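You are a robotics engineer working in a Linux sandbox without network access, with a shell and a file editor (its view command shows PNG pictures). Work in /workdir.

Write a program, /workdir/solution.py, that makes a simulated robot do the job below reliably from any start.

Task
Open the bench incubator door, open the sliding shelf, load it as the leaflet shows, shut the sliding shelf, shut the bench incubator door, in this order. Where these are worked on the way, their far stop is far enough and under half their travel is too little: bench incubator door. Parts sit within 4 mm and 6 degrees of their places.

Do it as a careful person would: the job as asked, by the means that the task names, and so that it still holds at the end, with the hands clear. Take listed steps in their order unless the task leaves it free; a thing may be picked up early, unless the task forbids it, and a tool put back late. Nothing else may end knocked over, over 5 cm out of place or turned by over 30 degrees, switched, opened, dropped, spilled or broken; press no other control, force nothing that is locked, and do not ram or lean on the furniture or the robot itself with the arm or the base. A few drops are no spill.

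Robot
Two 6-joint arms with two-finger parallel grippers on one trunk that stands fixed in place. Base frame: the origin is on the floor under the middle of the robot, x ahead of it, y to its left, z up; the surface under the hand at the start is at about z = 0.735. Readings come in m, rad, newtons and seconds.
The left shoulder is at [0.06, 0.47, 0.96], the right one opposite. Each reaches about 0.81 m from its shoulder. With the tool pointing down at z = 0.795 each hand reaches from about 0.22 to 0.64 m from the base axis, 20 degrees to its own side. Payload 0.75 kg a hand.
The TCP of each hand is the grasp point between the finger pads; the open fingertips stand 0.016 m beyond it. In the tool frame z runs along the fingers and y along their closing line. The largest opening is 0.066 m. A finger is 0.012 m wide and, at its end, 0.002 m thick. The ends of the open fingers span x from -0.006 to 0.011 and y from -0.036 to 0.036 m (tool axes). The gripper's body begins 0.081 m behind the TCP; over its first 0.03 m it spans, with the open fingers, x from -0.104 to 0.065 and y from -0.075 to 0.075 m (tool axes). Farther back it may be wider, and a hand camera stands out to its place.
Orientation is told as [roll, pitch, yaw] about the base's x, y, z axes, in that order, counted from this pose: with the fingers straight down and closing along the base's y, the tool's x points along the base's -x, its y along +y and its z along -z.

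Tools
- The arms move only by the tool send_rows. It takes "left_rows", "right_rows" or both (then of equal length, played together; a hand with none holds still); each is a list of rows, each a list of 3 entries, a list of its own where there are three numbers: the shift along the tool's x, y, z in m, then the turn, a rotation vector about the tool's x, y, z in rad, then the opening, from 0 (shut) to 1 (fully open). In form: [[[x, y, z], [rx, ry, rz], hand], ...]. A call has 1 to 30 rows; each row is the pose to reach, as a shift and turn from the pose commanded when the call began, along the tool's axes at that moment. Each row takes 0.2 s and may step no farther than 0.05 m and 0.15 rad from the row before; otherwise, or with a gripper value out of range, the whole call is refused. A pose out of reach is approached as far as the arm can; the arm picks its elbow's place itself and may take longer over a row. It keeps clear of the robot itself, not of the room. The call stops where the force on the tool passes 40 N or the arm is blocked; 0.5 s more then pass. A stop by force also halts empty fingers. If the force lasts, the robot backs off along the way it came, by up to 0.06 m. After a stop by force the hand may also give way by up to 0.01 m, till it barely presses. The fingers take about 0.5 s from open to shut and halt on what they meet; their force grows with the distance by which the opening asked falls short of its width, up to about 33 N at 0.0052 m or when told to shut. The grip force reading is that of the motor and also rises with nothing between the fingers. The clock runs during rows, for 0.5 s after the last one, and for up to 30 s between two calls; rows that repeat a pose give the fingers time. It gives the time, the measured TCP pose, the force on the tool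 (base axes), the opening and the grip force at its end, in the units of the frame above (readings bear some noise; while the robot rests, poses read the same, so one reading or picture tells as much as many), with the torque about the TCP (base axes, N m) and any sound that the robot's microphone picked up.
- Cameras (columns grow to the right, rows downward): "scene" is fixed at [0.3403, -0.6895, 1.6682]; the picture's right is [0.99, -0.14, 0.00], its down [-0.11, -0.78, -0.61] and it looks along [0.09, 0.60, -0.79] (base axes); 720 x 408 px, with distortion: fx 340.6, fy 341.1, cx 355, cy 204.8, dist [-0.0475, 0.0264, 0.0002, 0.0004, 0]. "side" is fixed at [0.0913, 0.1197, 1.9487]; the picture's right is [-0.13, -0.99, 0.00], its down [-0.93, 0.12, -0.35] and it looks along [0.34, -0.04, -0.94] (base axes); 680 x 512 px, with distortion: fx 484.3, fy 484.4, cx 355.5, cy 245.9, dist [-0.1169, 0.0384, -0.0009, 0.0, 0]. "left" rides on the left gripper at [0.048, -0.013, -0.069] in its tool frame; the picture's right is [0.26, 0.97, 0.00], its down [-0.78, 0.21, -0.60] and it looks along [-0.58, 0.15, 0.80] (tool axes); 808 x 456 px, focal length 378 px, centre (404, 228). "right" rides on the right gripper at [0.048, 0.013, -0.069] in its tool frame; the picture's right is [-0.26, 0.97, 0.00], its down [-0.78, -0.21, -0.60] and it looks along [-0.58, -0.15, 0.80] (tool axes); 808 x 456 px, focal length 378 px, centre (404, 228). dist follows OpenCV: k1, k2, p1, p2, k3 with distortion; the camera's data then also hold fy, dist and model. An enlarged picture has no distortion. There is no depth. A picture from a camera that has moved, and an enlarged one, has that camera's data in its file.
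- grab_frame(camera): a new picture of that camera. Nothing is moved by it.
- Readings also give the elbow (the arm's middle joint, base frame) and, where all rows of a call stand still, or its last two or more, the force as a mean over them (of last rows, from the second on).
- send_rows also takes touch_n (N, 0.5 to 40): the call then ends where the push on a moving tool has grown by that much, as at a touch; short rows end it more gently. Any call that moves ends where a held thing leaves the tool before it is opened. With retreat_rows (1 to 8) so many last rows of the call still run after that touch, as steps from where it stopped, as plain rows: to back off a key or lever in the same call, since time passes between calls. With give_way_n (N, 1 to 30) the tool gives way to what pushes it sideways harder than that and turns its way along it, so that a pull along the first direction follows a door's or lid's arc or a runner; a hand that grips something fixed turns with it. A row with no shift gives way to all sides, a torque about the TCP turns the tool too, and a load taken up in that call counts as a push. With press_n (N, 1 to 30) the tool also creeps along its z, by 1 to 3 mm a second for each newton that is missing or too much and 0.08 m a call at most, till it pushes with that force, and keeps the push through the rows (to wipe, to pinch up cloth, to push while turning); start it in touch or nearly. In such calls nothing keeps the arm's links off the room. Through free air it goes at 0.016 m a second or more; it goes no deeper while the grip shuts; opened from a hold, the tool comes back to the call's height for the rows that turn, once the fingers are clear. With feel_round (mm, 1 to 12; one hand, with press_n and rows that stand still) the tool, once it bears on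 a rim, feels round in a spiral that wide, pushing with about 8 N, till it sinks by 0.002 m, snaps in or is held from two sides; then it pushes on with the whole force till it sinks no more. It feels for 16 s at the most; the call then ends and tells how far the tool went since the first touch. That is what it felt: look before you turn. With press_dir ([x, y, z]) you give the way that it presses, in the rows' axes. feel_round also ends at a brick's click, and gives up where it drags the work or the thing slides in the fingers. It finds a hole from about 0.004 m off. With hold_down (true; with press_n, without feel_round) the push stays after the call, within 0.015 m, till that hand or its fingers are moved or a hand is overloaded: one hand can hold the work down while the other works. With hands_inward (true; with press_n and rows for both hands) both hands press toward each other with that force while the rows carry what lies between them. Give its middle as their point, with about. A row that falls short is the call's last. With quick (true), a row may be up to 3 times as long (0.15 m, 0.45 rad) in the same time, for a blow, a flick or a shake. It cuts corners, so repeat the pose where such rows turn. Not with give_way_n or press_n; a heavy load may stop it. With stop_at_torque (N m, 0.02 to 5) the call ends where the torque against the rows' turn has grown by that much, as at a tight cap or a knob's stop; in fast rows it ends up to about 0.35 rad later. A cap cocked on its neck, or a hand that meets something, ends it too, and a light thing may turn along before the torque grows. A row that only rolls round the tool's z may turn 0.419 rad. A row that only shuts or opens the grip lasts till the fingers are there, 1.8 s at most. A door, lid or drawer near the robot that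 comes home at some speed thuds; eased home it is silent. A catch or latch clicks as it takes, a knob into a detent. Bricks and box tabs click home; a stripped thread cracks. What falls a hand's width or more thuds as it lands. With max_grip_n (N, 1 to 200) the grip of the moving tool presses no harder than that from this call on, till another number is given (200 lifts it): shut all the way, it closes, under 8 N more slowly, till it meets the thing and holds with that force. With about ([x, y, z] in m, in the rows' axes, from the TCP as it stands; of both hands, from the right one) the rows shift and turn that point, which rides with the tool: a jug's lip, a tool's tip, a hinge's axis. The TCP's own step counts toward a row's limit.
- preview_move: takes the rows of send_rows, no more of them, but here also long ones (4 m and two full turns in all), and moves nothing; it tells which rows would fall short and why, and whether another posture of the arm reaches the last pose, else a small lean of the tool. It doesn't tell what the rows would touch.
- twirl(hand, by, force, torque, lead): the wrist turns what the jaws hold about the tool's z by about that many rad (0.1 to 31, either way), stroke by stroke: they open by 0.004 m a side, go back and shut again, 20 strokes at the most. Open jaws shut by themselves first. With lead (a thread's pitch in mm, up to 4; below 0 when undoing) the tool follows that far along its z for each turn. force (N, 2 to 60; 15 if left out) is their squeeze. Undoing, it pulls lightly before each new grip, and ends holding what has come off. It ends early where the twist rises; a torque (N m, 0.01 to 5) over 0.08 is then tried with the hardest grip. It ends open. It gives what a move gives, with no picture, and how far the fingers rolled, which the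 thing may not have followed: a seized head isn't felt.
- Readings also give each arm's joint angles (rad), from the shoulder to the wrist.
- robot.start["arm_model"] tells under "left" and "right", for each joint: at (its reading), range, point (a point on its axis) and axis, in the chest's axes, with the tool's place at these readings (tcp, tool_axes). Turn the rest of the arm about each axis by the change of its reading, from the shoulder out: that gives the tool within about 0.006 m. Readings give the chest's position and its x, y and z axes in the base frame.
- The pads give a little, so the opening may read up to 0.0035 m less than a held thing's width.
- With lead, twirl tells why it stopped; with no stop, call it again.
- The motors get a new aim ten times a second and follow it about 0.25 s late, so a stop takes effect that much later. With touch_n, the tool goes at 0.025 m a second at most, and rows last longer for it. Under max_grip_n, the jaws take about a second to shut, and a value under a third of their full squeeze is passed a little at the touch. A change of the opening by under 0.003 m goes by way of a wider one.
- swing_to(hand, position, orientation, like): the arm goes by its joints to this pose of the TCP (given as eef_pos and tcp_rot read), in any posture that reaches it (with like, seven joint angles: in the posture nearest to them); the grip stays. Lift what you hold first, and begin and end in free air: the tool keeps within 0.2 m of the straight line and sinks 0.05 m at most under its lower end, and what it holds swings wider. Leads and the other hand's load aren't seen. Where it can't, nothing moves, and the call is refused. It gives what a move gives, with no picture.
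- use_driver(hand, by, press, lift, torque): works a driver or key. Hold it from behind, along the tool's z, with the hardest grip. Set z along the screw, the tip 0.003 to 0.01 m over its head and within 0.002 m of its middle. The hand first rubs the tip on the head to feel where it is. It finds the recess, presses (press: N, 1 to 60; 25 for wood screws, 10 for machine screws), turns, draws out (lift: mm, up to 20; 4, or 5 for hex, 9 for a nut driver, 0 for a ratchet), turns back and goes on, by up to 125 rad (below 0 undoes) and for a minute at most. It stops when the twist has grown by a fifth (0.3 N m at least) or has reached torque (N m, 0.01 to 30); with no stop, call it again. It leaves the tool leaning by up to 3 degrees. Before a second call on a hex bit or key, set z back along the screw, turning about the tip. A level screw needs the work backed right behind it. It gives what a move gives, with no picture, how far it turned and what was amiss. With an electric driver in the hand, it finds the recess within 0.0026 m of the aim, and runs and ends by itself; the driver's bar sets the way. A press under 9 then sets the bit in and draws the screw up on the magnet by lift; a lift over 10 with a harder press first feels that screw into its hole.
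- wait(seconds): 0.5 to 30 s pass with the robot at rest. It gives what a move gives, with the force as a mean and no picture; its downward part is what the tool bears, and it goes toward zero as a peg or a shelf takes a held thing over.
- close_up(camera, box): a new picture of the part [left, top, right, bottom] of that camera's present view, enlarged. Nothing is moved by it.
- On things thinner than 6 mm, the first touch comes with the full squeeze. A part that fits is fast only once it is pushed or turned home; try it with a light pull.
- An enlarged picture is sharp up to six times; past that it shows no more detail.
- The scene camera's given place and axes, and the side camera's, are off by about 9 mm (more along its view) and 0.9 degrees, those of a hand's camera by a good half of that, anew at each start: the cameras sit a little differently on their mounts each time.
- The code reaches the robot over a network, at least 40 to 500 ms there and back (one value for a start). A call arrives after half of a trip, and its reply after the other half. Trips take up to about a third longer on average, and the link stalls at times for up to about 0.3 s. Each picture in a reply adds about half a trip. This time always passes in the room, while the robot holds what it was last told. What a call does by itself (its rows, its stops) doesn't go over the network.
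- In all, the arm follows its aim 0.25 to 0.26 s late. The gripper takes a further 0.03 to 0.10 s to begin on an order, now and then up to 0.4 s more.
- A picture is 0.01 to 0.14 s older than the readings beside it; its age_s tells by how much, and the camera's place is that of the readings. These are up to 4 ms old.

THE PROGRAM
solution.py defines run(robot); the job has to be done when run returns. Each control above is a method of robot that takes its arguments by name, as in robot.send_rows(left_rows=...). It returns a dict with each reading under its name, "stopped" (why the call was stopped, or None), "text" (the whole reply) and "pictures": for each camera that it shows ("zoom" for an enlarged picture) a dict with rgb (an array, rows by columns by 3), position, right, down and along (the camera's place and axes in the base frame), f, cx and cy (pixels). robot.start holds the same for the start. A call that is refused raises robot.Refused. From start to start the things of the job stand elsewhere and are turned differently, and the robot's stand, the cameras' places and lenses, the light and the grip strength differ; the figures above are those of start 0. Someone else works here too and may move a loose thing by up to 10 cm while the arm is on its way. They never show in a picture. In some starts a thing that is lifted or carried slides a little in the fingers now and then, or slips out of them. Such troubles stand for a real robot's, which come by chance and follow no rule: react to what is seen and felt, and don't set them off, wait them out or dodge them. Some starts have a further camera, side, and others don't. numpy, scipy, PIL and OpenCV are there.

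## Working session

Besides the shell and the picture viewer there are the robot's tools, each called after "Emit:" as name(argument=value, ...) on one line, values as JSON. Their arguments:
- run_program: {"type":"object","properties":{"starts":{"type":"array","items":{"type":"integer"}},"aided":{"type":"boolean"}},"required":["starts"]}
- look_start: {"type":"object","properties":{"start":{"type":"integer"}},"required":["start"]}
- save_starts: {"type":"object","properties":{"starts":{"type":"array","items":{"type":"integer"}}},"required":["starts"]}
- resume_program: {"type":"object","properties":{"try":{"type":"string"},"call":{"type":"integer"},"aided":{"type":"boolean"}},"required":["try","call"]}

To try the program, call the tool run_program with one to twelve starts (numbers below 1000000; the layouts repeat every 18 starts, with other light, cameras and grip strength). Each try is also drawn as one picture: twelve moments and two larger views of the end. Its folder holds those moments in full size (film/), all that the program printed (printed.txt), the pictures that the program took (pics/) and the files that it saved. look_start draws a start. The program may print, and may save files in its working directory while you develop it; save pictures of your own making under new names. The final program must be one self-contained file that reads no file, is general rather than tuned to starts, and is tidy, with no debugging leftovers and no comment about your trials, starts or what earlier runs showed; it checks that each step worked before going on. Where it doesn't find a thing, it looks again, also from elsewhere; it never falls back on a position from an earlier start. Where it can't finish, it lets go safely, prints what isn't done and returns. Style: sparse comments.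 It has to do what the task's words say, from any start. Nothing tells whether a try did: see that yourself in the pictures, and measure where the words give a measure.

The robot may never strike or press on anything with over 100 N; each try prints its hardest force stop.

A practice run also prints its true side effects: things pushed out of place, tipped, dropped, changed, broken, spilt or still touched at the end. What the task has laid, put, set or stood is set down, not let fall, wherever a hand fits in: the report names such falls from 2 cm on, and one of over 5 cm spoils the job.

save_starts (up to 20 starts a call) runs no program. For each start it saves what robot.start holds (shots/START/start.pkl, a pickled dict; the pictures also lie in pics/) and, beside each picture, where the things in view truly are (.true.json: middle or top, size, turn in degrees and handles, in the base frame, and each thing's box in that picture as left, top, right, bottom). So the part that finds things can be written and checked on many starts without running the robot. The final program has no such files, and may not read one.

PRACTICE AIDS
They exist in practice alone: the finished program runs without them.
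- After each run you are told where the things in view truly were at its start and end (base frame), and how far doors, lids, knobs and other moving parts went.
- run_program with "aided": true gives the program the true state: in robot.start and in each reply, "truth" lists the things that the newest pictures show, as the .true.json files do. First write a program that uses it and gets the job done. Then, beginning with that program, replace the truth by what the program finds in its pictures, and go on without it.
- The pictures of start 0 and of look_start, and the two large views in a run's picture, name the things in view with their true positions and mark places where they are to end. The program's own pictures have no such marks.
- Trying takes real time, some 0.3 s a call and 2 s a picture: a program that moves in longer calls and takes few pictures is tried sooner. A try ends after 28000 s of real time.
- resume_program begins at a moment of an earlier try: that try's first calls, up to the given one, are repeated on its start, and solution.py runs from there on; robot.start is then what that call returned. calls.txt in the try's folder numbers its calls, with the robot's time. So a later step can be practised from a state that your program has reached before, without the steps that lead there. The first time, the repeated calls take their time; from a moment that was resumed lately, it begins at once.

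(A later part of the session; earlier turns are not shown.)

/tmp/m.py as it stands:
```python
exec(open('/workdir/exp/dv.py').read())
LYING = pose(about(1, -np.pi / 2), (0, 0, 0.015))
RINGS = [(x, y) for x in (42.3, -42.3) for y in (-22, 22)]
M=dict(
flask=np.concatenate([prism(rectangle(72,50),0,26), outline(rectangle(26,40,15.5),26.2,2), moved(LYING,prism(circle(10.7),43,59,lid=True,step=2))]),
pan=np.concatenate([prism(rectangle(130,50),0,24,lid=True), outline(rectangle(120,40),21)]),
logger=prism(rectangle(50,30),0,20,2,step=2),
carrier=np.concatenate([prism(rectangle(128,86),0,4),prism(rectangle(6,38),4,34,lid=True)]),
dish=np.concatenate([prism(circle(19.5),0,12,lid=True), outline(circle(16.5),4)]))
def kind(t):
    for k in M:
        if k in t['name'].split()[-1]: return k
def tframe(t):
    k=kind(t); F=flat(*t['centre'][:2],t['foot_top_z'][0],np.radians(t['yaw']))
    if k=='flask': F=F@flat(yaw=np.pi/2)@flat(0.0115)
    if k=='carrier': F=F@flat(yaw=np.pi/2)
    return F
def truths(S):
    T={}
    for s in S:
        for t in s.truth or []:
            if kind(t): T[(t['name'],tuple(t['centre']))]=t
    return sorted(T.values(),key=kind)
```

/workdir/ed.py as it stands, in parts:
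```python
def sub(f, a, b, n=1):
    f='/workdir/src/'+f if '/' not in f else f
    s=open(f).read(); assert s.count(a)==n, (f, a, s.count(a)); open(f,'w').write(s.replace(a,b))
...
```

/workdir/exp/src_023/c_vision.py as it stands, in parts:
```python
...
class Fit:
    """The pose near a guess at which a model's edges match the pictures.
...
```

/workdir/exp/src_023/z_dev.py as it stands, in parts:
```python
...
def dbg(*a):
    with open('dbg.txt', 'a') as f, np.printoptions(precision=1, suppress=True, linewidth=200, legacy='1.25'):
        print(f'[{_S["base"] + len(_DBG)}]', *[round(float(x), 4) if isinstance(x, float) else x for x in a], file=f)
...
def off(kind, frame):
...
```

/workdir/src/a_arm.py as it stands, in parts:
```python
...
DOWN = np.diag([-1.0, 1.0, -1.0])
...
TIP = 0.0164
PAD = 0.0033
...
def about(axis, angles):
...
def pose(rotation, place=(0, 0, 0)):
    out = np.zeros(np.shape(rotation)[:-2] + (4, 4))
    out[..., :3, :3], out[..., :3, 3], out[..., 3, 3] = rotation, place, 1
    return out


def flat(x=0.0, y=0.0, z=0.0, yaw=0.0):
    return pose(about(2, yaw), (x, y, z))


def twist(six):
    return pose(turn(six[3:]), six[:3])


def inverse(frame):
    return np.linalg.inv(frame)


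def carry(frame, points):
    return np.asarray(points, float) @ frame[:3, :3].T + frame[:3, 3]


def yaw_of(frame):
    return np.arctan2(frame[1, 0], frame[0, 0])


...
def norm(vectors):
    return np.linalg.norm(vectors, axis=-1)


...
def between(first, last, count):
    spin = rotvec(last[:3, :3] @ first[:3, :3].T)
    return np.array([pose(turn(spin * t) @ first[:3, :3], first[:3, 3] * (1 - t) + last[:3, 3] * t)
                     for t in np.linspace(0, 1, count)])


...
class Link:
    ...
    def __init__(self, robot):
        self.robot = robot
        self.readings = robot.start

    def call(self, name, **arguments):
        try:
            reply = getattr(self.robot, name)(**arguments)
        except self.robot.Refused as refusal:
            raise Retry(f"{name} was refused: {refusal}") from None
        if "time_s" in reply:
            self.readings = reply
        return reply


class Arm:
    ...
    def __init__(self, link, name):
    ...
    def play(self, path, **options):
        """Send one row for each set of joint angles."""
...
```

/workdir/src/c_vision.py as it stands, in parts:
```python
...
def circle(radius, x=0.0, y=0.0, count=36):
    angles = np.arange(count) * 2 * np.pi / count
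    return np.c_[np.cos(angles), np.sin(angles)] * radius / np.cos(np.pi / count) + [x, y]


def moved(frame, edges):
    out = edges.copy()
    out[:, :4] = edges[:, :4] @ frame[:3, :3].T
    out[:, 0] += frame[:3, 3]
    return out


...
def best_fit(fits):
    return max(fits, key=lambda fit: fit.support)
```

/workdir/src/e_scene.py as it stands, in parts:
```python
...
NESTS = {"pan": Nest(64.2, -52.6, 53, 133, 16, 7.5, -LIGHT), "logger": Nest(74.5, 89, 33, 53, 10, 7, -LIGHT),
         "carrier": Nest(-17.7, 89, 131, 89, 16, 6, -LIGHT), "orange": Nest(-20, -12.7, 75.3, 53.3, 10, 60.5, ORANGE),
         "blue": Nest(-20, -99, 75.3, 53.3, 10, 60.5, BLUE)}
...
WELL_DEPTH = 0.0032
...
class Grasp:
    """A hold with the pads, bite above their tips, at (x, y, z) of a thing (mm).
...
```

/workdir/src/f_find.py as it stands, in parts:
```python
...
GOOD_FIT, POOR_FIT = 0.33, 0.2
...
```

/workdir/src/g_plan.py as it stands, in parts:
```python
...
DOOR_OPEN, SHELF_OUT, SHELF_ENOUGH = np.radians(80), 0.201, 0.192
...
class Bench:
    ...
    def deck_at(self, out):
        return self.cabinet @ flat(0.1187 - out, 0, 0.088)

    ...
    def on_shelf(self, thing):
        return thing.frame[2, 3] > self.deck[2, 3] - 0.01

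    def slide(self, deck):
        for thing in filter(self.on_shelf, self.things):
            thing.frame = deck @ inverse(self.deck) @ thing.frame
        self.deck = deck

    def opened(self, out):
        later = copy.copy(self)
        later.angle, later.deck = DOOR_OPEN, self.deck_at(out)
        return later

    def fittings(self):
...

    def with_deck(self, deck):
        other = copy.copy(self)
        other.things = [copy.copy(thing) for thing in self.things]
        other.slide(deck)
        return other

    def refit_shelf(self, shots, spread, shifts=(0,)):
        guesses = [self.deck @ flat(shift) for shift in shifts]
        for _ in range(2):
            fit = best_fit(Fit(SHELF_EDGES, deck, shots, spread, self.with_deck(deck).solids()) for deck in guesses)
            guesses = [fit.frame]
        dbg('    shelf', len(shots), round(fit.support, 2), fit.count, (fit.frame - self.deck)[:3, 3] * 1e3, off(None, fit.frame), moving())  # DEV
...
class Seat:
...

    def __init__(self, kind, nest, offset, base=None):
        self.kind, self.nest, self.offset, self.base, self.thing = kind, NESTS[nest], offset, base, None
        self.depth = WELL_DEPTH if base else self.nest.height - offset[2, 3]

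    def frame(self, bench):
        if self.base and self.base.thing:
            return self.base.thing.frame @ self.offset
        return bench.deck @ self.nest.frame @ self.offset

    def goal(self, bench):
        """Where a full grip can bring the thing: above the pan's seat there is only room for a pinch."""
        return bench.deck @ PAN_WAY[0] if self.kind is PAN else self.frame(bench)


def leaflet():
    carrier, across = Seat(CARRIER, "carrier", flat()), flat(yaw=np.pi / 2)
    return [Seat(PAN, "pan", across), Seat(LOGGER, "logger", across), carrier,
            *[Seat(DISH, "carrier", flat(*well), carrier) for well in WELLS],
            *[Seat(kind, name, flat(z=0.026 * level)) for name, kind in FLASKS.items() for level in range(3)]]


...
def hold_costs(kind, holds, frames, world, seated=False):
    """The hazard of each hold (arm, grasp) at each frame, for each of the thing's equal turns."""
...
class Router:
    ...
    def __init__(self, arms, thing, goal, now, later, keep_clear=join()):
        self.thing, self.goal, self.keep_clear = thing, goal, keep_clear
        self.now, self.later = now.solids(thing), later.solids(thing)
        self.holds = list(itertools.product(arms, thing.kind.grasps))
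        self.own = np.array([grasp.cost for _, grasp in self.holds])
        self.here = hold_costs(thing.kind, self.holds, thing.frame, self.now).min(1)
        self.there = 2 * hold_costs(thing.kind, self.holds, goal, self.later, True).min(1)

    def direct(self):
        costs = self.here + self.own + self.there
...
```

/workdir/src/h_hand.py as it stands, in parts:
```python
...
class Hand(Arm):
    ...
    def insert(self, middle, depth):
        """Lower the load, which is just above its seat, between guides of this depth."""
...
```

```bash
cd /workdir && diff exp/src_023/e_scene.py src/e_scene.py; cat exp/mock.py; cat src/d_calib.py
```

```text
48c48
<     """A hold with the pads, bite above their tips, at (x, y, z) of a thing (mm)."""
---
>     """A hold with the pads, bite above their tips, at (x, y, z) of a thing (mm).
50,53c50,57
<     def __init__(self, width, x, z, pitch, flip=0, yaw=0.0, roll=0.0, y=0.0, bite=5, slack=14, cost=0.0):
<         rotation = about(2, yaw) @ about(0, roll) @ about(1, pitch) @ about(2, flip * np.pi) @ DOWN
<         self.pads = np.array([PAD, 0, TIP - bite / 1000])
<         self.tool = pose(rotation, np.array([x, y, z]) / 1000) @ flat(*-self.pads)
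---
>     A held thing can slide, swing about the closing line and, by give, turn about the other two axes.
>     """
> 
>     def __init__(self, width, x, z, pitch, flip=0, yaw=0.0, roll=0.0, y=0.0, bite=5, slack=14, cost=0.0,
>                  give=(0.01, 0.01)):
>         self.pads = flat(PAD, 0, TIP - bite / 1000) @ pose(DOWN @ about(2, flip * np.pi) @ about(1, -pitch))
>         self.tool = pose(about(2, yaw) @ about(0, roll), np.array([x, y, z]) / 1000) @ inverse(self.pads)
>         self.play = np.array([0.006, 0.001, 0.006, give[0], 0.17, give[1]])
70a75,80
>     def fit(self, guess, shots, spread, blockers, basis=None):
>         """The best fit near a guess, whichever way round the thing's print lies."""
>         turns = self.turns[:1] if self.round else self.turns
>         blockers = blockers if self.round else join(blockers, carry(guess, self.solid[1:]))
>         return best_fit(Fit(moved(half, self.edges), guess, shots, spread, blockers, basis) for half in turns)
> 
77,78c87,89
<     grasps += [Grasp(21, -51, 14.7, pitch, flip, roll=roll, bite=4.5, slack=8) for flip in (0, 1)
<                for pitch in (0, -0.2, -0.35, -0.45, -0.55, -0.7) for roll in (0, -0.3, -0.45, -0.55, -0.65)]
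---
>     grasps += [Grasp(21, -51, 14.7, pitch, flip, roll=roll, bite=4.5, slack=8, cost=15 + 60 * flip, give=(0.12, 0.02))
>                for pitch in (0, -0.2, -0.35, -0.45, -0.55, -0.7) for roll in (0, -0.3, -0.45, -0.55, -0.65)
>                for flip in (0, 1)]
85a97,104
> def wick():
>     """The outline of the pan's white wick. Seen at a slant, its near side is bounded by the rim."""
>     own, rim = outline(rectangle(120.5, 41), 19.4), outline(rectangle(125, 45), 23.5)
>     own[:, 3], own[:, 4, 0] = unit(2 * own[:, 3] - UP), True
>     rim[:, 2] = rim[:, 3] = unit(2 * rim[:, 3] - UP)
>     return tinted(LIGHT, own, rim)
> 
> 
94,95c113
< PAN = Kind("pan", LIGHT / 2, rectangle(123, 43), (0, 0, 20),
<            [tinted(LIGHT, outline(rectangle(120.5, 41), 19.4))], [block((-65, 65), (-25, 25), (0, 24))], 2,
---
> PAN = Kind("pan", LIGHT / 2, rectangle(123, 43), (0, 0, 20), [wick()], [block((-65, 65), (-25, 25), (0, 24))], 2,
97c115
< PAN_PINCH = Grasp(2.4, 64, 24.2, 0.52, 1, np.pi / 2, y=-12)
---
> PAN_PINCH = Grasp(2.4, 64, 24.2, 0.52, 1, np.pi / 2, y=-12, give=(0.12, 0.1))
exec(open('/workdir/exp/m.py').read())
sys.path.insert(0,'/workdir'); import tr
V=int(os.environ.get('V',0))
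def dbg(*a):
    if V>1: print(*a)
def off(*a): return ''
def moving(): return ''
def say(m):
    ST['moves']+=1; ST['worst']=max(ST['worst'],m.cost)
    if V: print(f'{time.process_time():.0f}s',m.thing.kind.name,m.arm.name,round(m.cost),m.grasp.args,m.thing.frame[:2,3],None if m.spot is None else (m.spot[:2,3],round(yaw_of(m.spot),2)),flush=True)
def kind_of(t):
    return {'dish':DISH,'pan':PAN,'logger':LOGGER,'carrier':CARRIER}.get(kind(t)) or FLASKS['orange' if 'orange' in t['name'] else 'blue']
Hand.q=property(lambda s:getattr(s,'aimed',np.zeros(6)))
Hand.gap=property(lambda s:s.opening if s.opening>0 else s.next_gap)
def _play(s,path,**k): ST['rows']+=len(path)+5; s.aimed=path[-1]
Hand.play=_play
Hand.send=lambda s,o,**k:None
Hand.resync=lambda s:None
Hand.aim=lambda s,g,p:setattr(s,'aimed',s.angles(g))
Hand.dip=lambda s,z:s.line(shifted(s.tool,(z-s.tool[2,3]+.002)*UP))
Hand.look=lambda s:(ST.__setitem__('pics',ST['pics']+1),s.open_shot.stand(s.tool))[1]
class Fit:
    def __init__(s,e,g,*a,**k): s.frame,s.support,s.count,s.change=g,.7,100,np.zeros(6)
_pick=Hand.pick
def pick(s,t,g): s.next_gap=g.width; _pick(s,t,g)
Hand.pick=pick
_sd=Hand.set_down
def sd(s,f): t=s.thing; _sd(s,f); t.frame=f
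Hand.set_down=sd
Arm.correct=lambda s:None
def settle(s,seat,t,h): t.frame=seat.frame(s.bench); seat.thing=t; t.seated=True; return True
_legs=Roadmap.search
def legs(s,n,m):
    t=time.process_time(); r=_legs(s,n,m)
    if V and (m<.02 or time.process_time()-t>1): print('      search',m,len(r),round(time.process_time()-t,1),s.at_ends*1e3)
    if r: ST['margin']=min(ST['margin'],m)
    return r
Roadmap.search=legs
def mkjob(n):
    global ST; ST=dict(rows=0,pics=0,moves=0,worst=0,margin=1)
    st=start(n); J=Job(FR(st)); T=tr.truth(n); y0=[t for t in T if 'door' in t['name']][0]['pivot'][1]+.17
    b=Bench(flat(.51,y0,.735)); b.things=[Thing(kind_of(t),tframe(t)) for t in T if kind(t)]
    fl=join(*[t.solid for t in b.things if t.kind in FLASKS.values()]).reshape(-1,3)*1000
    b.tray=block(*np.c_[fl.min(0)-20,fl.max(0)+20][:2],(0,759))
    J.bench=J.left.bench=J.right.bench=b
    for h in J.hands: h.aimed=h.angles(h.rest); h.open_shot=Shot(h,st['pictures'][h.name]); h.next_gap=.011
    return J
def whole(n):
    J=mkjob(n); t=time.process_time()
    def g():
        for h in J.hands: h.next_gap=.011
    try:
        K=int(os.environ.get('K',0))
        if K:
            b=J.bench; b.angle=DOOR_OPEN; b.deck=b.deck_at(.2)
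            for s in J.seats[:K]: settle(J,s,J.loose(s.kind)[0],None)
            for s in J.seats[K:]: J.fill(s)
            raise Retry('ok')
        J.make_room(); g(); J.open_door(); J.bench.angle=DOOR_OPEN; J.make_room(); g(); J.open_shelf()
        for s in J.seats: J.fill(s)
        g(); J.slide_shelf([.005,0]); J.shut_door(); r='ok'
    except Retry as e: r=e
    print(n,r,ST,round(time.process_time()-t),flush=True)
Job.open_door=lambda s:(s.swing_door(s.left,[s.halfway()]),s.swing_door(s.right,[DOOR_OPEN]))
if __name__=='__main__':
    for n in sys.argv[1:]: whole(int(n))


# ---------------------------------------------------------------- calibration

FINGER_EDGES = (((0, 0, 15.55), (7, 0.1, 15.8)), ((-2.3, 0.17, 13), (-15.7, 3.8, -25)),
                ((9.02, 2.6, 13), (14.01, 13.63, -12)))
FAULTS = [0.02, 0.015, 0.015, 0.05, 0.05, 0.05, 0.008, 0.008, 0.008, 0.012, 0.012, 0.012]


def features(shot):
    grey = cv2.cvtColor(shot.rgb, cv2.COLOR_RGB2GRAY)
    dark = cv2.morphologyEx((grey < 60).astype(np.uint8), cv2.MORPH_OPEN, np.ones((15, 15)))
    sift = cv2.SIFT_create(700, contrastThreshold=0.02, enable_precise_upscale=True)
    keys, codes = sift.detectAndCompute(grey, 1 - cv2.dilate(dark, np.ones((19, 19))))
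    small = [i for i, key in enumerate(keys) if key.size < 14]
    if len(small) < 2:
        return np.zeros((2, 3)), np.zeros((2, 128))
    return shot.rays(np.array([keys[i].pt for i in small])), unit(np.sqrt(codes[small]))


def matches(shots):
    """Pairs of rays that look at the same spot: both pictures' numbers, then both rays."""
    found, rows = [features(shot) for shot in shots], []
    for i, j in itertools.combinations(range(len(shots)), 2):
        likeness = found[i][1] @ found[j][1].T
        a, b = np.arange(len(likeness)), likeness.argmax(1)
        top, mutual = likeness[a, b], likeness.argmax(0)[b] == a
        likeness[a, b] = 0
        sure = mutual & (1 - top < 0.6 * (1 - likeness.max(1)))
        rows.append(np.c_[np.tile([i, j], (sure.sum(), 1)), found[i][0][sure], found[j][0][b[sure]]])
    rows = np.concatenate(rows)
    return rows[:, 0].astype(int), rows[:, 1].astype(int), rows[:, 2:5], rows[:, 5:]


def finger_fit(arm, shots):
    """How the fingers, the only sharp thing in the mean of an arm's pictures, lie before its camera."""
    mean = copy.copy(shots[0])
    mean.rgb = (sum(shot.rgb.astype(np.float32) for shot in shots) / len(shots)).astype(np.uint8)
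    half = 500 * np.mean([shot.gap for shot in shots])
    mean.free = np.pad(np.ones_like(mean.free)[8:-8, 8:-8], 8)
    edges = np.concatenate([edge(*((np.array(line) + [0, half, 0]) * [1, side, 1]), (0, 0, -1), (0, 0, -1), False, 0, 1)
                            for line in FINGER_EDGES for side in (1, -1)])
    return Fit(edges, mean.tool, [mean], [0.003, 0.003, 0.005, 0.003, 0.003, 0.01], basis=mean.camera)


class Calibration:
    """Finds joint offsets and camera mounts that make matched rays meet."""

    def __init__(self, arms, shots):
        self.arms, self.shots = arms, shots
        self.pairs = matches(shots)
        self.values = np.zeros(24 + 6 * len(shots))
        self.firmness = np.diag(np.r_[FAULTS * 2, np.tile([1.5e-4] * 3 + [5e-4] * 3, len(shots))] ** -2.0)
        self.pull = np.zeros(len(self.values))
        for arm in arms:
            mounts = np.mean([shot.given_mount for shot in self.of(arm)], 0)
            arm.given_mount = pose(Rotation.from_matrix(mounts[:3, :3]).as_matrix(), mounts[:3, 3])
        self.apply()
        self.solve((30, 20, 20, 12, 8, 5, 3, 2, 2, 1.5, 1, 1))
        for number, arm in enumerate(arms):
            fit, part = finger_fit(arm, self.of(arm)), slice(12 * number + 6, 12 * number + 12)
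            dbg('fingers', arm.name, round(fit.support, 2), fit.change * 1e3)  # DEV
            if fit.support > 0.6:
                soften = np.linalg.inv(np.eye(6) + fit.firmness @ np.diag([1.5e-4] * 3 + [1e-3] * 3) ** 2)
                self.firmness[part, part] += soften @ fit.firmness
                self.pull[part] = soften @ (fit.firmness @ (self.values[part] - fit.change) - fit.pull)
        self.solve((1.5, 1, 0.7, 0.7, 0.5, 0.5))

    def of(self, arm):
        return [shot for shot in self.shots if shot.arm is arm]

    def apply(self):
        for arm, faults in zip(self.arms, self.values[:24].reshape(2, 12)):
            arm.offsets, arm.mount = faults[:6].copy(), arm.given_mount @ twist(faults[6:])
        for shot in self.shots:
            shot.locate()

    def cameras(self, loose):
        """Each picture's camera pose, and how these follow from the unknowns."""
        count = len(self.shots)
        cameras, effect = np.zeros((count, 4, 4)), np.c_[np.zeros((6 * count, 24)), np.eye(6 * count) * loose]
        for k, (shot, own) in enumerate(zip(self.shots, self.values[24:].reshape(-1, 6))):
            _, points, axes = shot.arm.frames(shot.read + shot.arm.offsets)
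            first = 12 * self.arms.index(shot.arm)
            effect[6 * k:6 * k + 6, first:first + 12] = np.c_[np.c_[np.cross(axes, shot.eye - points), axes].T,
                                                              np.kron(np.eye(2), shot.camera[:3, :3])]
            cameras[k] = pose(turn(own[3:]) @ shot.camera[:3, :3], shot.eye + own[:3])
        return cameras, effect

    def solve(self, widths):
        i, j, first, second = self.pairs
        count, six = len(self.shots), np.arange(6)
        for width in widths:
            cameras, effect = self.cameras(width < 1.9)
            a = np.einsum("nij,nj->ni", cameras[i, :3, :3], first)
            b = np.einsum("nij,nj->ni", cameras[j, :3, :3], second)
            base, plane = cameras[j, :3, 3] - cameras[i, :3, 3], np.cross(a, b)
            turn_a, turn_b = np.cross(a, np.cross(b, base)), np.cross(b, np.cross(base, a))
            pixel = np.hypot(norm(turn_a), norm(turn_b)) / self.shots[0].focal + 1e-9
            misses = (plane * base).sum(1) / pixel
            ahead = (np.cross(base, b) * plane).sum(1) > 0.12 * norm(plane) ** 2
            weights = ahead / (1 + (misses / width) ** 2) ** 2
            weights /= (1 + np.bincount(i * count + j, weights)[i * count + j] / 30) * max(width, 0.6) ** 2
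            slopes = sparse.csr_matrix(((np.c_[-plane, turn_a, plane, turn_b] / pixel[:, None]).ravel(),
                                        np.c_[6 * i[:, None] + six, 6 * j[:, None] + six].ravel(),
                                        12 * np.arange(len(i) + 1)), (len(i), 6 * count))
            firmness = effect.T @ (slopes.T @ slopes.multiply(weights[:, None])).toarray() @ effect + self.firmness
            self.values += np.linalg.solve(firmness, self.pull - self.firmness @ self.values
                                           - effect.T @ (slopes.T @ (weights * misses)))
            self.apply()
        self.doubt = np.sqrt(np.diag(np.linalg.inv(firmness))[:24])

    def level(self, landmarks, blockers):
        """Solve again, knowing at which height each landmark (edges, frame, height) stands."""
        effects = self.cameras(False)[1].reshape(len(self.shots), 6, -1)
        for edges, frame, height in landmarks:
            total = drift = 0
            for shot, effect in zip(self.shots, effects):
                profiles, slopes = trace(moved(frame, edges), [shot], flat(*shot.eye), 5, blockers)
                firmness = slopes.T[:3] * nearest_peaks(profiles, np.zeros(len(slopes)), 1.2)[1] @ slopes
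                total, drift = total + firmness[:, :3], drift + firmness @ effect
            rise = np.linalg.solve(total, drift)[2]
            self.firmness += np.outer(rise, rise) / 0.0004 ** 2
            self.pull += rise * (rise @ self.values + height - frame[2, 3]) / 0.0004 ** 2
        self.solve((1, 0.7, 0.5, 0.5))
```

```bash
cd /workdir && cat exp/m.py | head -30; cat mk.sh; cat > /tmp/t1.py <<'E'
exec(open('/workdir/exp/m.py').read())
def old(width, x, z, pitch, flip=0, yaw=0.0, roll=0.0, y=0.0, bite=5):
    rotation = about(2, yaw) @ about(0, roll) @ about(1, pitch) @ about(2, flip * np.pi) @ DOWN
    pads = np.array([PAD, 0, TIP - bite / 1000])
    return pose(rotation, np.array([x, y, z]) / 1000) @ flat(*-pads)
for a in [(21,-51,14,-.3,0,0.3,-.4),(21,-51,14,-.3,1,0.3,-.4,5),(2.4,64,24,.52,1,1.57,0,-12)]:
    print(np.abs(old(*a)-Grasp(*a).tool).max())
E
python3 /tmp/t1.py; ./lg 023_start3 | tail -60
```

```text
exec(open('/workdir/exp/dv.py').read())
LYING = pose(about(1, -np.pi / 2), (0, 0, 0.015))
RINGS = [(x, y) for x in (42.3, -42.3) for y in (-22, 22)]
M=dict(
flask=np.concatenate([prism(rectangle(72,50),0,26), outline(rectangle(26,40,15.5),26.2,2), moved(LYING,prism(circle(10.7),43,59,lid=True,step=2))]),
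pan=np.concatenate([prism(rectangle(130,50),0,24,lid=True), outline(rectangle(120,40),21)]),
logger=prism(rectangle(50,30),0,20,2,step=2),
carrier=np.concatenate([prism(rectangle(128,86),0,4),prism(rectangle(6,38),4,34,lid=True)]),
dish=np.concatenate([prism(circle(19.5),0,12,lid=True), outline(circle(16.5),4)]))
def kind(t):
    for k in M:
        if k in t['name'].split()[-1]: return k
def tframe(t):
    k=kind(t); F=flat(*t['centre'][:2],t['foot_top_z'][0],np.radians(t['yaw']))
    if k=='flask': F=F@flat(yaw=np.pi/2)@flat(0.0115)
    if k=='carrier': F=F@flat(yaw=np.pi/2)
    return F
def truths(S):
    T={}
    for s in S:
        for t in s.truth or []:
            if kind(t): T[(t['name'],tuple(t['centre']))]=t
    return sorted(T.values(),key=kind)
#!/bin/bash
# mk.sh [extra.py | 'python line' ...] : builds the development solution
cd /workdir; cat src/*.py > solution.py
for f in "$@"; do if [ -f "$f" ]; then cat "$f" >> solution.py; else echo "$f" >> solution.py; fi; done
python3 -m py_compile solution.py && rm -rf __pycache__
1.1102230246251565e-16
2.7755575615628914e-16
2.45029690981724e-16
[150] see door 0.53 126 [79.3 79.8] [79.5, 0.0]
[151] ==== STEP 3 making room for the shelf t 334.3 cpu 52
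[152] ==== STEP 4 opening the shelf t 336.3 cpu 53
[157] reach [0.8 -0.9 0.6]
[160] shelf 0.193 0.1921 [7.3, -15.0, -7.5]
[161] shelf 0.198 0.1945 [11.5, -18.3, -9.8]
[162] shelf 0.202 0.1952 [16.6, -18.2, -11.7]
[173] shelf 3 0.39 1562 [-0.9 0.1 0.1] [-1.1 0.1 -0.6] [79.6, 0.195]
[174] ==== STEP 5 loading one pan t 384.7 cpu 54
[174] MOVE pan right 32 (50, 0, 12, 0, 0, 0.0, 0.0) [287.1 -224.2] (([275., 25.]), 1.57)
[177] fit pan 1 0.82 103 [1.7 -0. 1.5 -0. -0. -1.2] off [-0.6, -2.4, 2.3] -0.1deg tilt0
[180] MISSES? pan 0.04 76 [0. -0. 0.1] [-0.6, -80.4, 2.3] -0.1deg tilt0
[180] !!!! RETRY the pan has moved
[190] shelf 3 0.39 1526 [0. -0.2 -0.1] [-1.1 -0.1 -0.7] [79.6, 0.1949]
[201] SEEK pan [288.6 -224.9] 4 [(([289.1, -145.9, 735.2]), 0.58, 274, '[0.1, -1.3, 0.2] -0.5deg tilt0'), (([281.3, -147.4, 754.5]), 0.48, 281, '[-7.7, -2.9, 19.5] -0.1deg tilt0'), (([312.8, -97.3, 826.3]), 0.51, 81, '[24.0, 47.2, 91.3] 12.8deg tilt0'), (([265.6, -88.3, 826.]), 0.38, 96, '[-23.1, 56.3, 91.0] 12.3deg tilt0')]
[204] reach [0.5 -0.9 0.3]
[206] shelf 0.055 0.0561 [-12.9, 14.8, 4.8]
[218] shelf 3 0.39 1164 [0.3 0. -0.] [-1. -0.2 -0.7] [79.5, 0.0548]
[221] reach [0.6 -1.4 0.2]
[223] shelf 0.193 0.1932 [7.2, -16.8, -5.9]
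[224] shelf 0.198 0.1961 [9.4, -14.1, -10.0]
[225] shelf 0.202 0.1966 [15.9, -19.7, -10.2]
[236] shelf 3 0.37 1425 [0.7 0.2 -0.1] [-1. 0.1 -0.9] [79.6, 0.1949]
[236] MOVE pan right 748 (50, -30, 12, -0.75, 0, 0.0, 0.0) [289.1 -145.9] (([285., -225.]), 2.75)
[236] !!!! RETRY there is no way to move the pan
[244] shelf 3 0.39 1622 [0.4 -0.1 0.1] [-0.6 -0. -0.8] [79.6, 0.1949]
[247] reach [0.7 -1.1 0.3]
[249] shelf 0.055 0.0569 [-12.5, 15.7, 6.0]
[261] shelf 3 0.4 1203 [-0. -0.2 -0.1] [-0.9 -0.2 -0.9] [79.5, 0.056]
[264] reach [0.1 -1. 0.7]
[266] shelf 0.193 0.1929 [5.3, -10.2, -8.3]
[267] shelf 0.198 0.1955 [8.9, -15.8, -9.5]
[268] shelf 0.202 0.1963 [15.3, -20.2, -10.5]
[280] shelf 3 0.39 1595 [0.4 -0. -0.1] [-0.9 -0.1 -1.1] [79.6, 0.195]
[280] MOVE pan right 748 (50, -30, 12, -0.75, 0, 0.0, 0.0) [289.1 -145.9] (([285., -225.]), 2.75)
[280] !!!! RETRY there is no way to move the pan
[288] shelf 3 0.42 1366 [0.2 0. 0.3] [-0.8 -0.1 -0.8] [79.6, 0.1949]
[291] reach [0.5 -1.3 -0.1]
[293] shelf 0.055 0.0559 [-13.5, 17.5, 4.1]
[305] shelf 3 0.38 1195 [0. 0.1 0.] [-1. -0.2 -0.8] [79.6, 0.0549]
[308] reach [0.3 -0.8 0.3]
[310] shelf 0.193 0.1934 [8.0, -16.2, -8.3]
[311] shelf 0.198 0.1961 [11.5, -19.7, -11.1]
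[312] shelf 0.202 0.1966 [16.8, -17.9, -14.0]
[323] shelf 3 0.38 1431 [0.4 0. -0.3] [-1. -0.1 -1.1] [79.6, 0.1952]
[323] MOVE pan right 748 (50, -30, 12, -0.75, 0, 0.0, 0.0) [289.1 -145.9] (([285., -225.]), 2.75)
[323] !!!! RETRY there is no way to move the pan
[331] shelf 3 0.41 1696 [0.3 -0.1 0.4] [-0.7 -0.2 -0.7] [79.6, 0.1952]
[333] reach [0.7 -1.1 -0.6]
[335] shelf 0.055 0.0573 [-13.7, 15.4, 3.5]
[346] shelf 3 0.36 1046 [0.2 -0.4 0.] [-1. -0.5 -0.7] [79.6, 0.0561]
[349] reach [0.1 -1.5 0.4]
[351] shelf 0.193 0.1923 [7.1, -13.2, -8.4]
[352] shelf 0.198 0.1965 [9.5, -16.6, -8.8]
[353] shelf 0.202 0.1971 [15.4, -20.4, -11.1]
[364] shelf 3 0.32 1538 [0.7 0.3 0.2] [-1. -0.1 -0.5] [79.6, 0.1953]
[364] MOVE pan right 748 (50, -30, 12, -0.75, 0, 0.0, 0.0) [289.1 -145.9] (([285., -225.]), 2.75)
[364] !!!! RETRY there is no way to move the pan
[368] ==== STEP 6 END t 864.0 cpu 94
[368] cpu 94.497 MB 241
```

```bash
cd /workdir && for s in 0 5 7 9; do echo == $s; sed -n '/shutting the shelf/,$p' runs/023_start$s/dbg.txt | cut -c1-170; done
```

```text
== 0
[986] ==== STEP 18 shutting the shelf t 1971.8 cpu 140
[989]       reach [ 2.  -1.4 -0.7]
[990]       reach [ 1.  -0.4  0.2]
[993]    shelf 0.004 0.0023 [-14.2, 16.5, 5.7]
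[994]    shelf 0.002 0.0003 [-14.2, 16.9, 5.3]
[995]    shelf 0.0 -0.0001 [-22.6, 22.7, 8.9]
[996]    shelf -0.002 -0.0002 [-26.4, 25.2, 9.7]
[997] REPLY ['stopped in row 2 (left hand): the force on the tool passed its limit at 40 N (the readings are from after the stop); the commanded pose is now the measured 
[1001] !!!! RETRY the left arm was stopped: stopped in row 2 (left hand): the force on the tool passed its limit at 40 N (the readings are from after the stop); the comma
[1004] ==== STEP 19 shutting the door t 2001.7 cpu 140
[1008]       reach [-2.5 -1.  -3.6]
[1009]       reach [-1.5 -1.1 -4.1]
[1010]       reach [-0.9 -0.2 -1.9]
[1013]    door [58.1 58.2] [-7.9, -20.8, -0.1]
[1019]    see door 0.6 70 [58.2 58.1] [58.2, -0.0]
[1022]       reach [-1.  -1.3 -0.6]
[1025] REPLY ['heard: click']
[1025]    door [1.5 0.5] [-16.9, 14.4, -2.3]
[1026]    door [0.8 0. ] [-8.2, 6.0, 4.0]
[1027]    door [ 0.1 -0. ] [-21.3, 14.3, -0.7]
[1028]    door [-0.6 -0. ] [-32.0, 19.0, 2.1]
[1029] REPLY ['stopped in row 3 (left hand): the force on the tool passed its limit at 40 N (the readings are from after the stop); the commanded pose is now the measured
[1036]    see door 0.88 102 [-0.   0.1] [-0.0, -0.0]
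[1036] !!!! RETRY the left arm was stopped: stopped in row 3 (left hand): the force on the tool passed its limit at 40 N (the readings are from after the stop); the comma
[1040]       reach [-0.6 -0.6  0.6]
[1042]    door [1.5 1.1] [22.5, -13.1, -0.8]
[1043]    door [0.8 0.4] [-18.2, 13.8, -4.6]
[1044]    door [0.1 0.1] [-23.5, 15.5, -3.2]
[1045]    door [-0.6  0.1] [-24.4, 15.5, -1.1]
[1046]    door [-1.3  0.1] [-31.6, 20.1, -1.3]
[1052]    see door 0.88 104 [0.1 0.2] [-0.0, -0.0]
[1053] ==== STEP 20 clearing the hands t 2090.8 cpu 142
[1057] ==== STEP 21 END t 2098.0 cpu 142
[1057] cpu 141.603 MB 248
== 5
[1063] ==== STEP 18 shutting the shelf t 2200.8 cpu 155
[1066]       reach [1.6 0.4 0.4]
[1069]    shelf 0.004 0.0082 [-14.9, 17.5, 3.5]
[1070]    shelf 0.002 0.0063 [-14.4, 16.0, 3.8]
[1073] !!!! RETRY the shelf is not shut
[1078]       reach [0.5 1.3 0.8]
[1080]    shelf 0.004 0.0046 [-10.8, 10.9, 4.7]
[1081]    shelf 0.002 0.0031 [-14.5, 17.2, 4.6]
[1082]    shelf 0.0 0.0017 [-15.5, 17.4, 3.4]
[1083]    shelf -0.002 -0.0001 [-18.5, 21.9, 5.2]
[1084]    shelf -0.004 -0.0002 [-24.9, 27.7, 7.2]
[1088] ==== STEP 19 shutting the door t 2243.8 cpu 156
[1092]       reach [ 0.9  1.5 -1.2]
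[1093]       reach [ 1.   1.4 -2.3]
[1094]       reach [ 0.4  0.2 -0.6]
[1096]    door [49.2 49.1] [-11.6, -21.6, -0.2]
[1102]    see door 0.62 153 [49.1 48.7] [48.9, -0.0, 7.0]
[1105]       reach [-1.9 -0.6 -0.5]
[1106]       reach [-2.  -0.4 -0.9]
[1107]       reach [-0.3  0.2 -2. ]
[1110]    door [1.5 1.9] [-18.2, 12.0, -10.3]
[1111]    door [0.8 1.5] [-15.8, 8.4, -8.5]
[1112] REPLY ['heard: click']
[1112]    door [0.1 0.3] [-18.4, 11.0, -9.6]
[1113]    door [-0.6 -0.2] [-21.1, 12.1, -9.1]
[1114]    door [-1.3 -0.2] [-24.7, 14.0, -6.9]
[1120]    see door 0.75 107 [-0.2 -0. ] [-0.0, -0.0]
[1121] ==== STEP 20 clearing the hands t 2313.3 cpu 156
[1125] ==== STEP 21 END t 2320.8 cpu 156
[1125] cpu 156.3917 MB 241
== 7
[862] ==== STEP 18 shutting the shelf t 1756.7 cpu 159
[865]       reach [0.8 0.3 0.2]
[868]    shelf 0.004 0.0058 [-13.8, 16.2, 5.2]
[869]    shelf 0.002 0.0034 [-14.9, 16.7, 3.8]
[870]    shelf 0.0 0.0021 [-18.1, 18.8, 5.6]
[871]    shelf -0.002 0.0018 [-24.1, 25.0, 8.8]
[875] ==== STEP 19 shutting the door t 1782.8 cpu 160
[879]       reach [-0.6  1.3 -1.1]
[881]    door [59.9 59.8] [-7.2, -20.5, -4.6]
[889]    see door 0.56 78 [59.8 59.5] [59.8, -0.0, 7.0]
[892]       reach [-1.6 -0.1 -0.3]
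[895]    door [1.5 1. ] [-17.0, 12.2, -3.2]
[896] REPLY ['heard: click']
[896]    door [0.8 0.3] [-17.5, 11.5, -4.5]
[897]    door [0.1 0. ] [-19.8, 12.0, -3.3]
[898]    door [-0.6 -0. ] [-24.6, 14.7, -1.9]
[899]    door [-1.3 -0.1] [-28.7, 15.9, 0.0]
[905]    see door 0.86 105 [-0.1  0.2] [-0.0, -0.0]
[906] ==== STEP 20 clearing the hands t 1854.7 cpu 161
[910] ==== STEP 21 END t 1861.8 cpu 161
[910] cpu 160.6162 MB 241
== 9
[825] ==== STEP 18 shutting the shelf t 1885.6 cpu 136
[828]       reach [ 1.8 -1.8 -0.4]
[829]       reach [ 1.5 -0.4 -2.1]
[830]       reach [-1.  -1.6 -0.7]
[833]    shelf 0.004 0.0046 [-14.3, 15.7, 2.9]
[834]    shelf 0.002 0.0015 [-14.9, 16.9, 4.0]
[835]    shelf 0.0 0.0006 [-16.4, 17.4, 3.8]
[836]    shelf -0.002 0.0005 [-21.2, 22.0, 6.3]
[837]    shelf -0.004 0.0003 [-27.1, 25.5, 9.2]
[841] ==== STEP 19 shutting the door t 1920.0 cpu 136
[845]       reach [-0.2  0.6 -1.5]
[847]    door [59.9 59.8] [-0.4, 0.3, 3.7]
[853]    see door 0.8 78 [59.8 60. ] [59.9, -0.0, 7.0]
[856]       reach [-2.6 -0.8 -0.1]
[857]       reach [-1.6 -0.5 -0.8]
[860] REPLY ['heard: click']
[860]    door [1.5 0.7] [-15.2, 10.3, -5.8]
[861]    door [0.8 0.5] [-15.6, 9.1, -7.1]
[862]    door [0.1 0.2] [-18.7, 11.1, -4.7]
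[863]    door [-0.6  0.1] [-29.3, 15.0, -4.0]
[864] REPLY ['stopped in row 3 (left hand): the force on the tool passed its limit at 40 N (the readings are from after the stop); the commanded pose is now the measured 
[871]    see door 0.76 110 [ 0.1 -0. ] [-0.0, -0.0]
[871] !!!! RETRY the left arm was stopped: stopped in row 3 (left hand): the force on the tool passed its limit at 40 N (the readings are from after the stop); the comman
[875]       reach [-1.  -0.3 -0.1]
[877]    door [1.5 1.2] [20.2, -11.6, -1.2]
[878]    door [0.8 0.3] [-15.6, 11.6, -3.9]
[879]    door [ 0.1 -0. ] [-21.0, 12.6, -1.7]
[880]    door [-0.6 -0. ] [-25.4, 15.3, -1.7]
[881]    door [-1.3 -0.1] [-28.6, 16.5, 0.4]
[888]    see door 0.58 67 [-0.1 -0.1] [-0.0, -0.0]
[889] ==== STEP 20 clearing the hands t 2020.0 cpu 137
[893] ==== STEP 21 END t 2028.1 cpu 138
[893] cpu 137.51 MB 244
```

```bash
cd /workdir && grep -h "MOVE.*right.*None" runs/023_start*/dbg.txt | cut -c1-150; echo; for s in 0 1 2 5 7 8 9; do echo == $s; grep -h "RETRY" runs/023_start$s/dbg.txt | cut -c1-110; done
```

```text
[685]   MOVE dish right 42 (38.5, 0, 11, -0.45, 0, 0.0, 0.0) [ 277.5 -327.1] None
[452]   MOVE dish right 13 (38.5, 0, 11, 0.45, 0, 0.0, 0.0) [ 337.3 -503.8] None
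[480]   MOVE dish right 21 (38.5, 0, 11, -0.45, 0, 0.0, 0.0) [ 404.6 -228.9] None
[647]   MOVE blue flask right 54 (21, -51, 15, -0.7, 0, 0.0, -0.65) [415.1 -95.9] None
[546]   MOVE dish right 15 (38.5, 0, 11, 0.45, 0, 0.0, 0.0) [ 550.3 -418.1] None
[623]   MOVE dish right 18 (38.5, 0, 11, 0.45, 0, 0.0, 0.0) [ 348.6 -253. ] None
[701]   MOVE dish right 13 (38.5, 0, 11, 0.45, 0, 0.0, 0.0) [ 376.6 -198.3] None
[737]   MOVE dish right 39 (38.5, 0, 11, 0.45, 0, 0.0, 0.0) [ 277.  -173.4] None
[926]   MOVE orange flask right 17 (50, 0, 20, -0.5, 0, 0.0, 0.0) [285.1   0.6] None
[503]   MOVE dish right 42 (38.5, 0, 11, -0.45, 0, 0.0, 0.0) [ 431.1 -464.9] None
[355]   MOVE carrier right 10 (6, 0, 20, -0.5, 0, 1.6, 0.0) [ 285.3 -263.6] None

== 0
[265] !!!! RETRY the left arm was stopped: stopped in row 15 (left hand): the force on the tool passed its lim
[545] !!!! RETRY the hand has no room to set the dish down as it is held
[610] !!!! RETRY the hand has no room to set the dish down as it is held
[1001] !!!! RETRY the left arm was stopped: stopped in row 2 (left hand): the force on the tool passed its lim
[1036] !!!! RETRY the left arm was stopped: stopped in row 3 (left hand): the force on the tool passed its lim
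== 1
[314] !!!! RETRY the right arm was stopped: stopped in row 11 (right hand): the held thing left the tool; the 
[493] !!!! RETRY the dish is not where it was
[649] !!!! RETRY the dish cannot be found
[804] !!!! RETRY the dish cannot be found
[963] !!!! RETRY the dish cannot be found
[1119] !!!! RETRY the dish cannot be found
== 2
[828] !!!! RETRY the blue flask cannot be found
[978] !!!! RETRY the blue flask cannot be found
[1128] !!!! RETRY the blue flask cannot be found
[1278] !!!! RETRY the blue flask cannot be found
[1424] !!!! RETRY the blue flask cannot be found
== 5
[421] !!!! RETRY the dish does not go into its place
[426] !!!! RETRY the left arm was stopped: stopped in row 15 (left hand): the held thing left the tool; the co
[600] !!!! RETRY the dish does not go into its place
[678] !!!! RETRY the dish does not go into its place
[904] !!!! RETRY the hand has no room to set the orange flask down as it is held
[1073] !!!! RETRY the shelf is not shut
== 7
[782] !!!! RETRY the hand has no room to set the blue flask down as it is held
== 8
[115] !!!! RETRY the dish has moved
[375] !!!! RETRY the hand has no room to set the carrier down as it is held
[378] !!!! RETRY the right arm was stopped: stopped in row 3 (right hand): the force on the tool passed its li
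[382] !!!! RETRY the right arm was stopped: stopped in row 3 (right hand): the force on the tool passed its li
[386] !!!! RETRY the right arm was stopped: stopped in row 3 (right hand): the force on the tool passed its li
[390] !!!! RETRY the right arm was stopped: stopped in row 3 (right hand): the force on the tool passed its li
[394] !!!! RETRY the right arm was stopped: stopped in row 3 (right hand): the force on the tool passed its li
[398] !!!! RETRY the right arm was stopped: stopped in row 3 (right hand): the force on the tool passed its li
[402] !!!! RETRY the right arm was stopped: stopped in row 3 (right hand): the force on the tool passed its li
[406] !!!! RETRY the right arm was stopped: stopped in row 4 (right hand): the force on the tool passed its li
[412] !!!! RETRY the right arm was stopped: stopped in row 3 (right hand): the force on the tool passed its li
== 9
[871] !!!! RETRY the left arm was stopped: stopped in row 3 (left hand): the force on the tool passed its limi
```

```bash
cd /workdir && cat ed.py && cat > /tmp/e1.py <<'E'
import sys; sys.path.insert(0,'/workdir')
from ed import *
G='src/g_plan.py'; I='src/i_job.py'; A='src/a_arm.py'; E_='src/e_scene.py'; Z='src/z_dev.py'
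sub(A,'''        self.readings = robot.start

''','''        self.readings, self.clicks = robot.start, 0

''')
sub(A,'''            self.readings = reply
''','''            self.readings = reply
        self.clicks += "click" in str(reply.get("heard"))
''')
sub(G,'''    def opened(self, out):
        later = copy.copy(self)
        later.angle, later.deck = DOOR_OPEN, self.deck_at(out)
        return later
''','''    def with_deck(self, deck):
        other = copy.copy(self)
        other.things = [copy.copy(thing) if self.on_shelf(thing) else thing for thing in self.things]
        other.slide(deck)
        return other

    def opened(self, out, angle=DOOR_OPEN):
        later = self.with_deck(self.deck_at(out))
        later.angle = angle
        return later
''')
sub(G,'''    def with_deck(self, deck):
        other = copy.copy(self)
        other.things = [copy.copy(thing) for thing in self.things]
        other.slide(deck)
        return other

''','')
between(G,'''    def __init__(self, kind, nest, offset, base=None):''','''    def goal(self, bench):''','''    def __init__(self, kind, nest, offset, base=None):
        self.kind, self.nest, self.offset, self.base = kind, NESTS[nest], offset, base
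        self.depth = WELL_DEPTH if base else self.nest.height - offset[2, 3]
        self.filled, self.slack = False, flat()

    def frame(self, bench):
        return (self.base.frame(bench) @ self.base.slack if self.base else bench.deck @ self.nest.frame) @ self.offset

    def takes(self, thing, bench):
        """Whether a thing sits flat in this seat, and if so, where within its play."""
        offset = min(inverse(self.frame(bench)) @ thing.frame @ self.kind.turns, key=lambda way: abs(yaw_of(way)))
        errors = (carry(offset, self.kind.solid) - self.kind.solid).reshape(-1, 3)
        dbg('    CHECK', off(self.kind, thing.frame), 'seat', off(self.kind, self.frame(bench)), 'err', errors.mean(0) * 1e3, errors[:, 2].max() * 1e3, thing.lost)  # DEV
        self.filled = thing.seated = not thing.lost and norm(errors.mean(0)[:2]) < 0.003 and errors[:, 2].max() < 0.0045
        if self.filled:
            self.slack = flat(*offset[:2, 3], 0, yaw_of(offset))
            thing.frame = self.frame(bench) @ self.slack
        return self.filled

''')
sub(G,'''        self.there = 2 * hold_costs(thing.kind, self.holds, goal, self.later, True).min(1)
''','''        self.there = 2 * hold_costs(thing.kind, self.holds, goal, self.later, True).min(1)
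        self.there += [20 * (arm.side < 0) for arm, _ in self.holds]
''')
sub(E_,'''        return best_fit(Fit(moved(half, self.edges), guess, shots, spread, blockers, basis) for half in turns)
''','''        return best_fit(Fit(moved(half, self.edges), guess, shots, spread, blockers, basis) for half in turns)

    def fit_leaning(self, guess, shots, blockers):
        """The best fit near a guess, for a thing that may lean on something."""
        spread = [0.006, 0.006, 0.006, 0.12, 0.12, 0 if self.round else 0.1]
        fit = self.fit(guess, shots, spread, blockers)
        if fit.support > GOOD_FIT + 0.1:
            return fit
        leaning = best_fit(self.fit(guess @ twist(np.r_[0, 0, 0.006, tilt, 0]), shots, spread, blockers)
                           for tilt in circle(0.22, count=8))
        return leaning if leaning.support > fit.support + 0.1 else fit
''')
E
python3 /tmp/e1.py; grep -n "def between" -A8 ed.py; sed -n '/^class Seat/,/^def leaflet/p' src/g_plan.py
```

```text
def sub(f, a, b, n=1):
    f='/workdir/src/'+f if '/' not in f else f
    s=open(f).read(); assert s.count(a)==n, (f, a, s.count(a)); open(f,'w').write(s.replace(a,b))
def between(f, a, b, new):
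    f='/workdir/src/'+f if '/' not in f else f
    s=open(f).read(); assert s.count(a)==1,(a,s.count(a)); i=s.index(a); j=s.index(b,i+1) if b else len(s); open(f,'w').write(s[:i]+new+s[j:])
4:def between(f, a, b, new):
5-    f='/workdir/src/'+f if '/' not in f else f
6-    s=open(f).read(); assert s.count(a)==1,(a,s.count(a)); i=s.index(a); j=s.index(b,i+1) if b else len(s); open(f,'w').write(s[:i]+new+s[j:])
class Seat:
    """A place in the leaflet's load, on the shelf or on what is in another seat."""

    def __init__(self, kind, nest, offset, base=None):
        self.kind, self.nest, self.offset, self.base = kind, NESTS[nest], offset, base
        self.depth = WELL_DEPTH if base else self.nest.height - offset[2, 3]
        self.filled, self.slack = False, flat()

    def frame(self, bench):
        return (self.base.frame(bench) @ self.base.slack if self.base else bench.deck @ self.nest.frame) @ self.offset

    def takes(self, thing, bench):
        """Whether a thing sits flat in this seat, and if so, where within its play."""
        offset = min(inverse(self.frame(bench)) @ thing.frame @ self.kind.turns, key=lambda way: abs(yaw_of(way)))
        errors = (carry(offset, self.kind.solid) - self.kind.solid).reshape(-1, 3)
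        dbg('    CHECK', off(self.kind, thing.frame), 'seat', off(self.kind, self.frame(bench)), 'err', errors.mean(0) * 1e3, errors[:, 2].max() * 1e3, thing.lost)  # DEV
        self.filled = thing.seated = not thing.lost and norm(errors.mean(0)[:2]) < 0.003 and errors[:, 2].max() < 0.0045
        if self.filled:
            self.slack = flat(*offset[:2, 3], 0, yaw_of(offset))
            thing.frame = self.frame(bench) @ self.slack
        return self.filled

    def goal(self, bench):
        """Where a full grip can bring the thing: above the pan's seat there is only room for a pinch."""
        return bench.deck @ PAN_WAY[0] if self.kind is PAN else self.frame(bench)


def leaflet():
```

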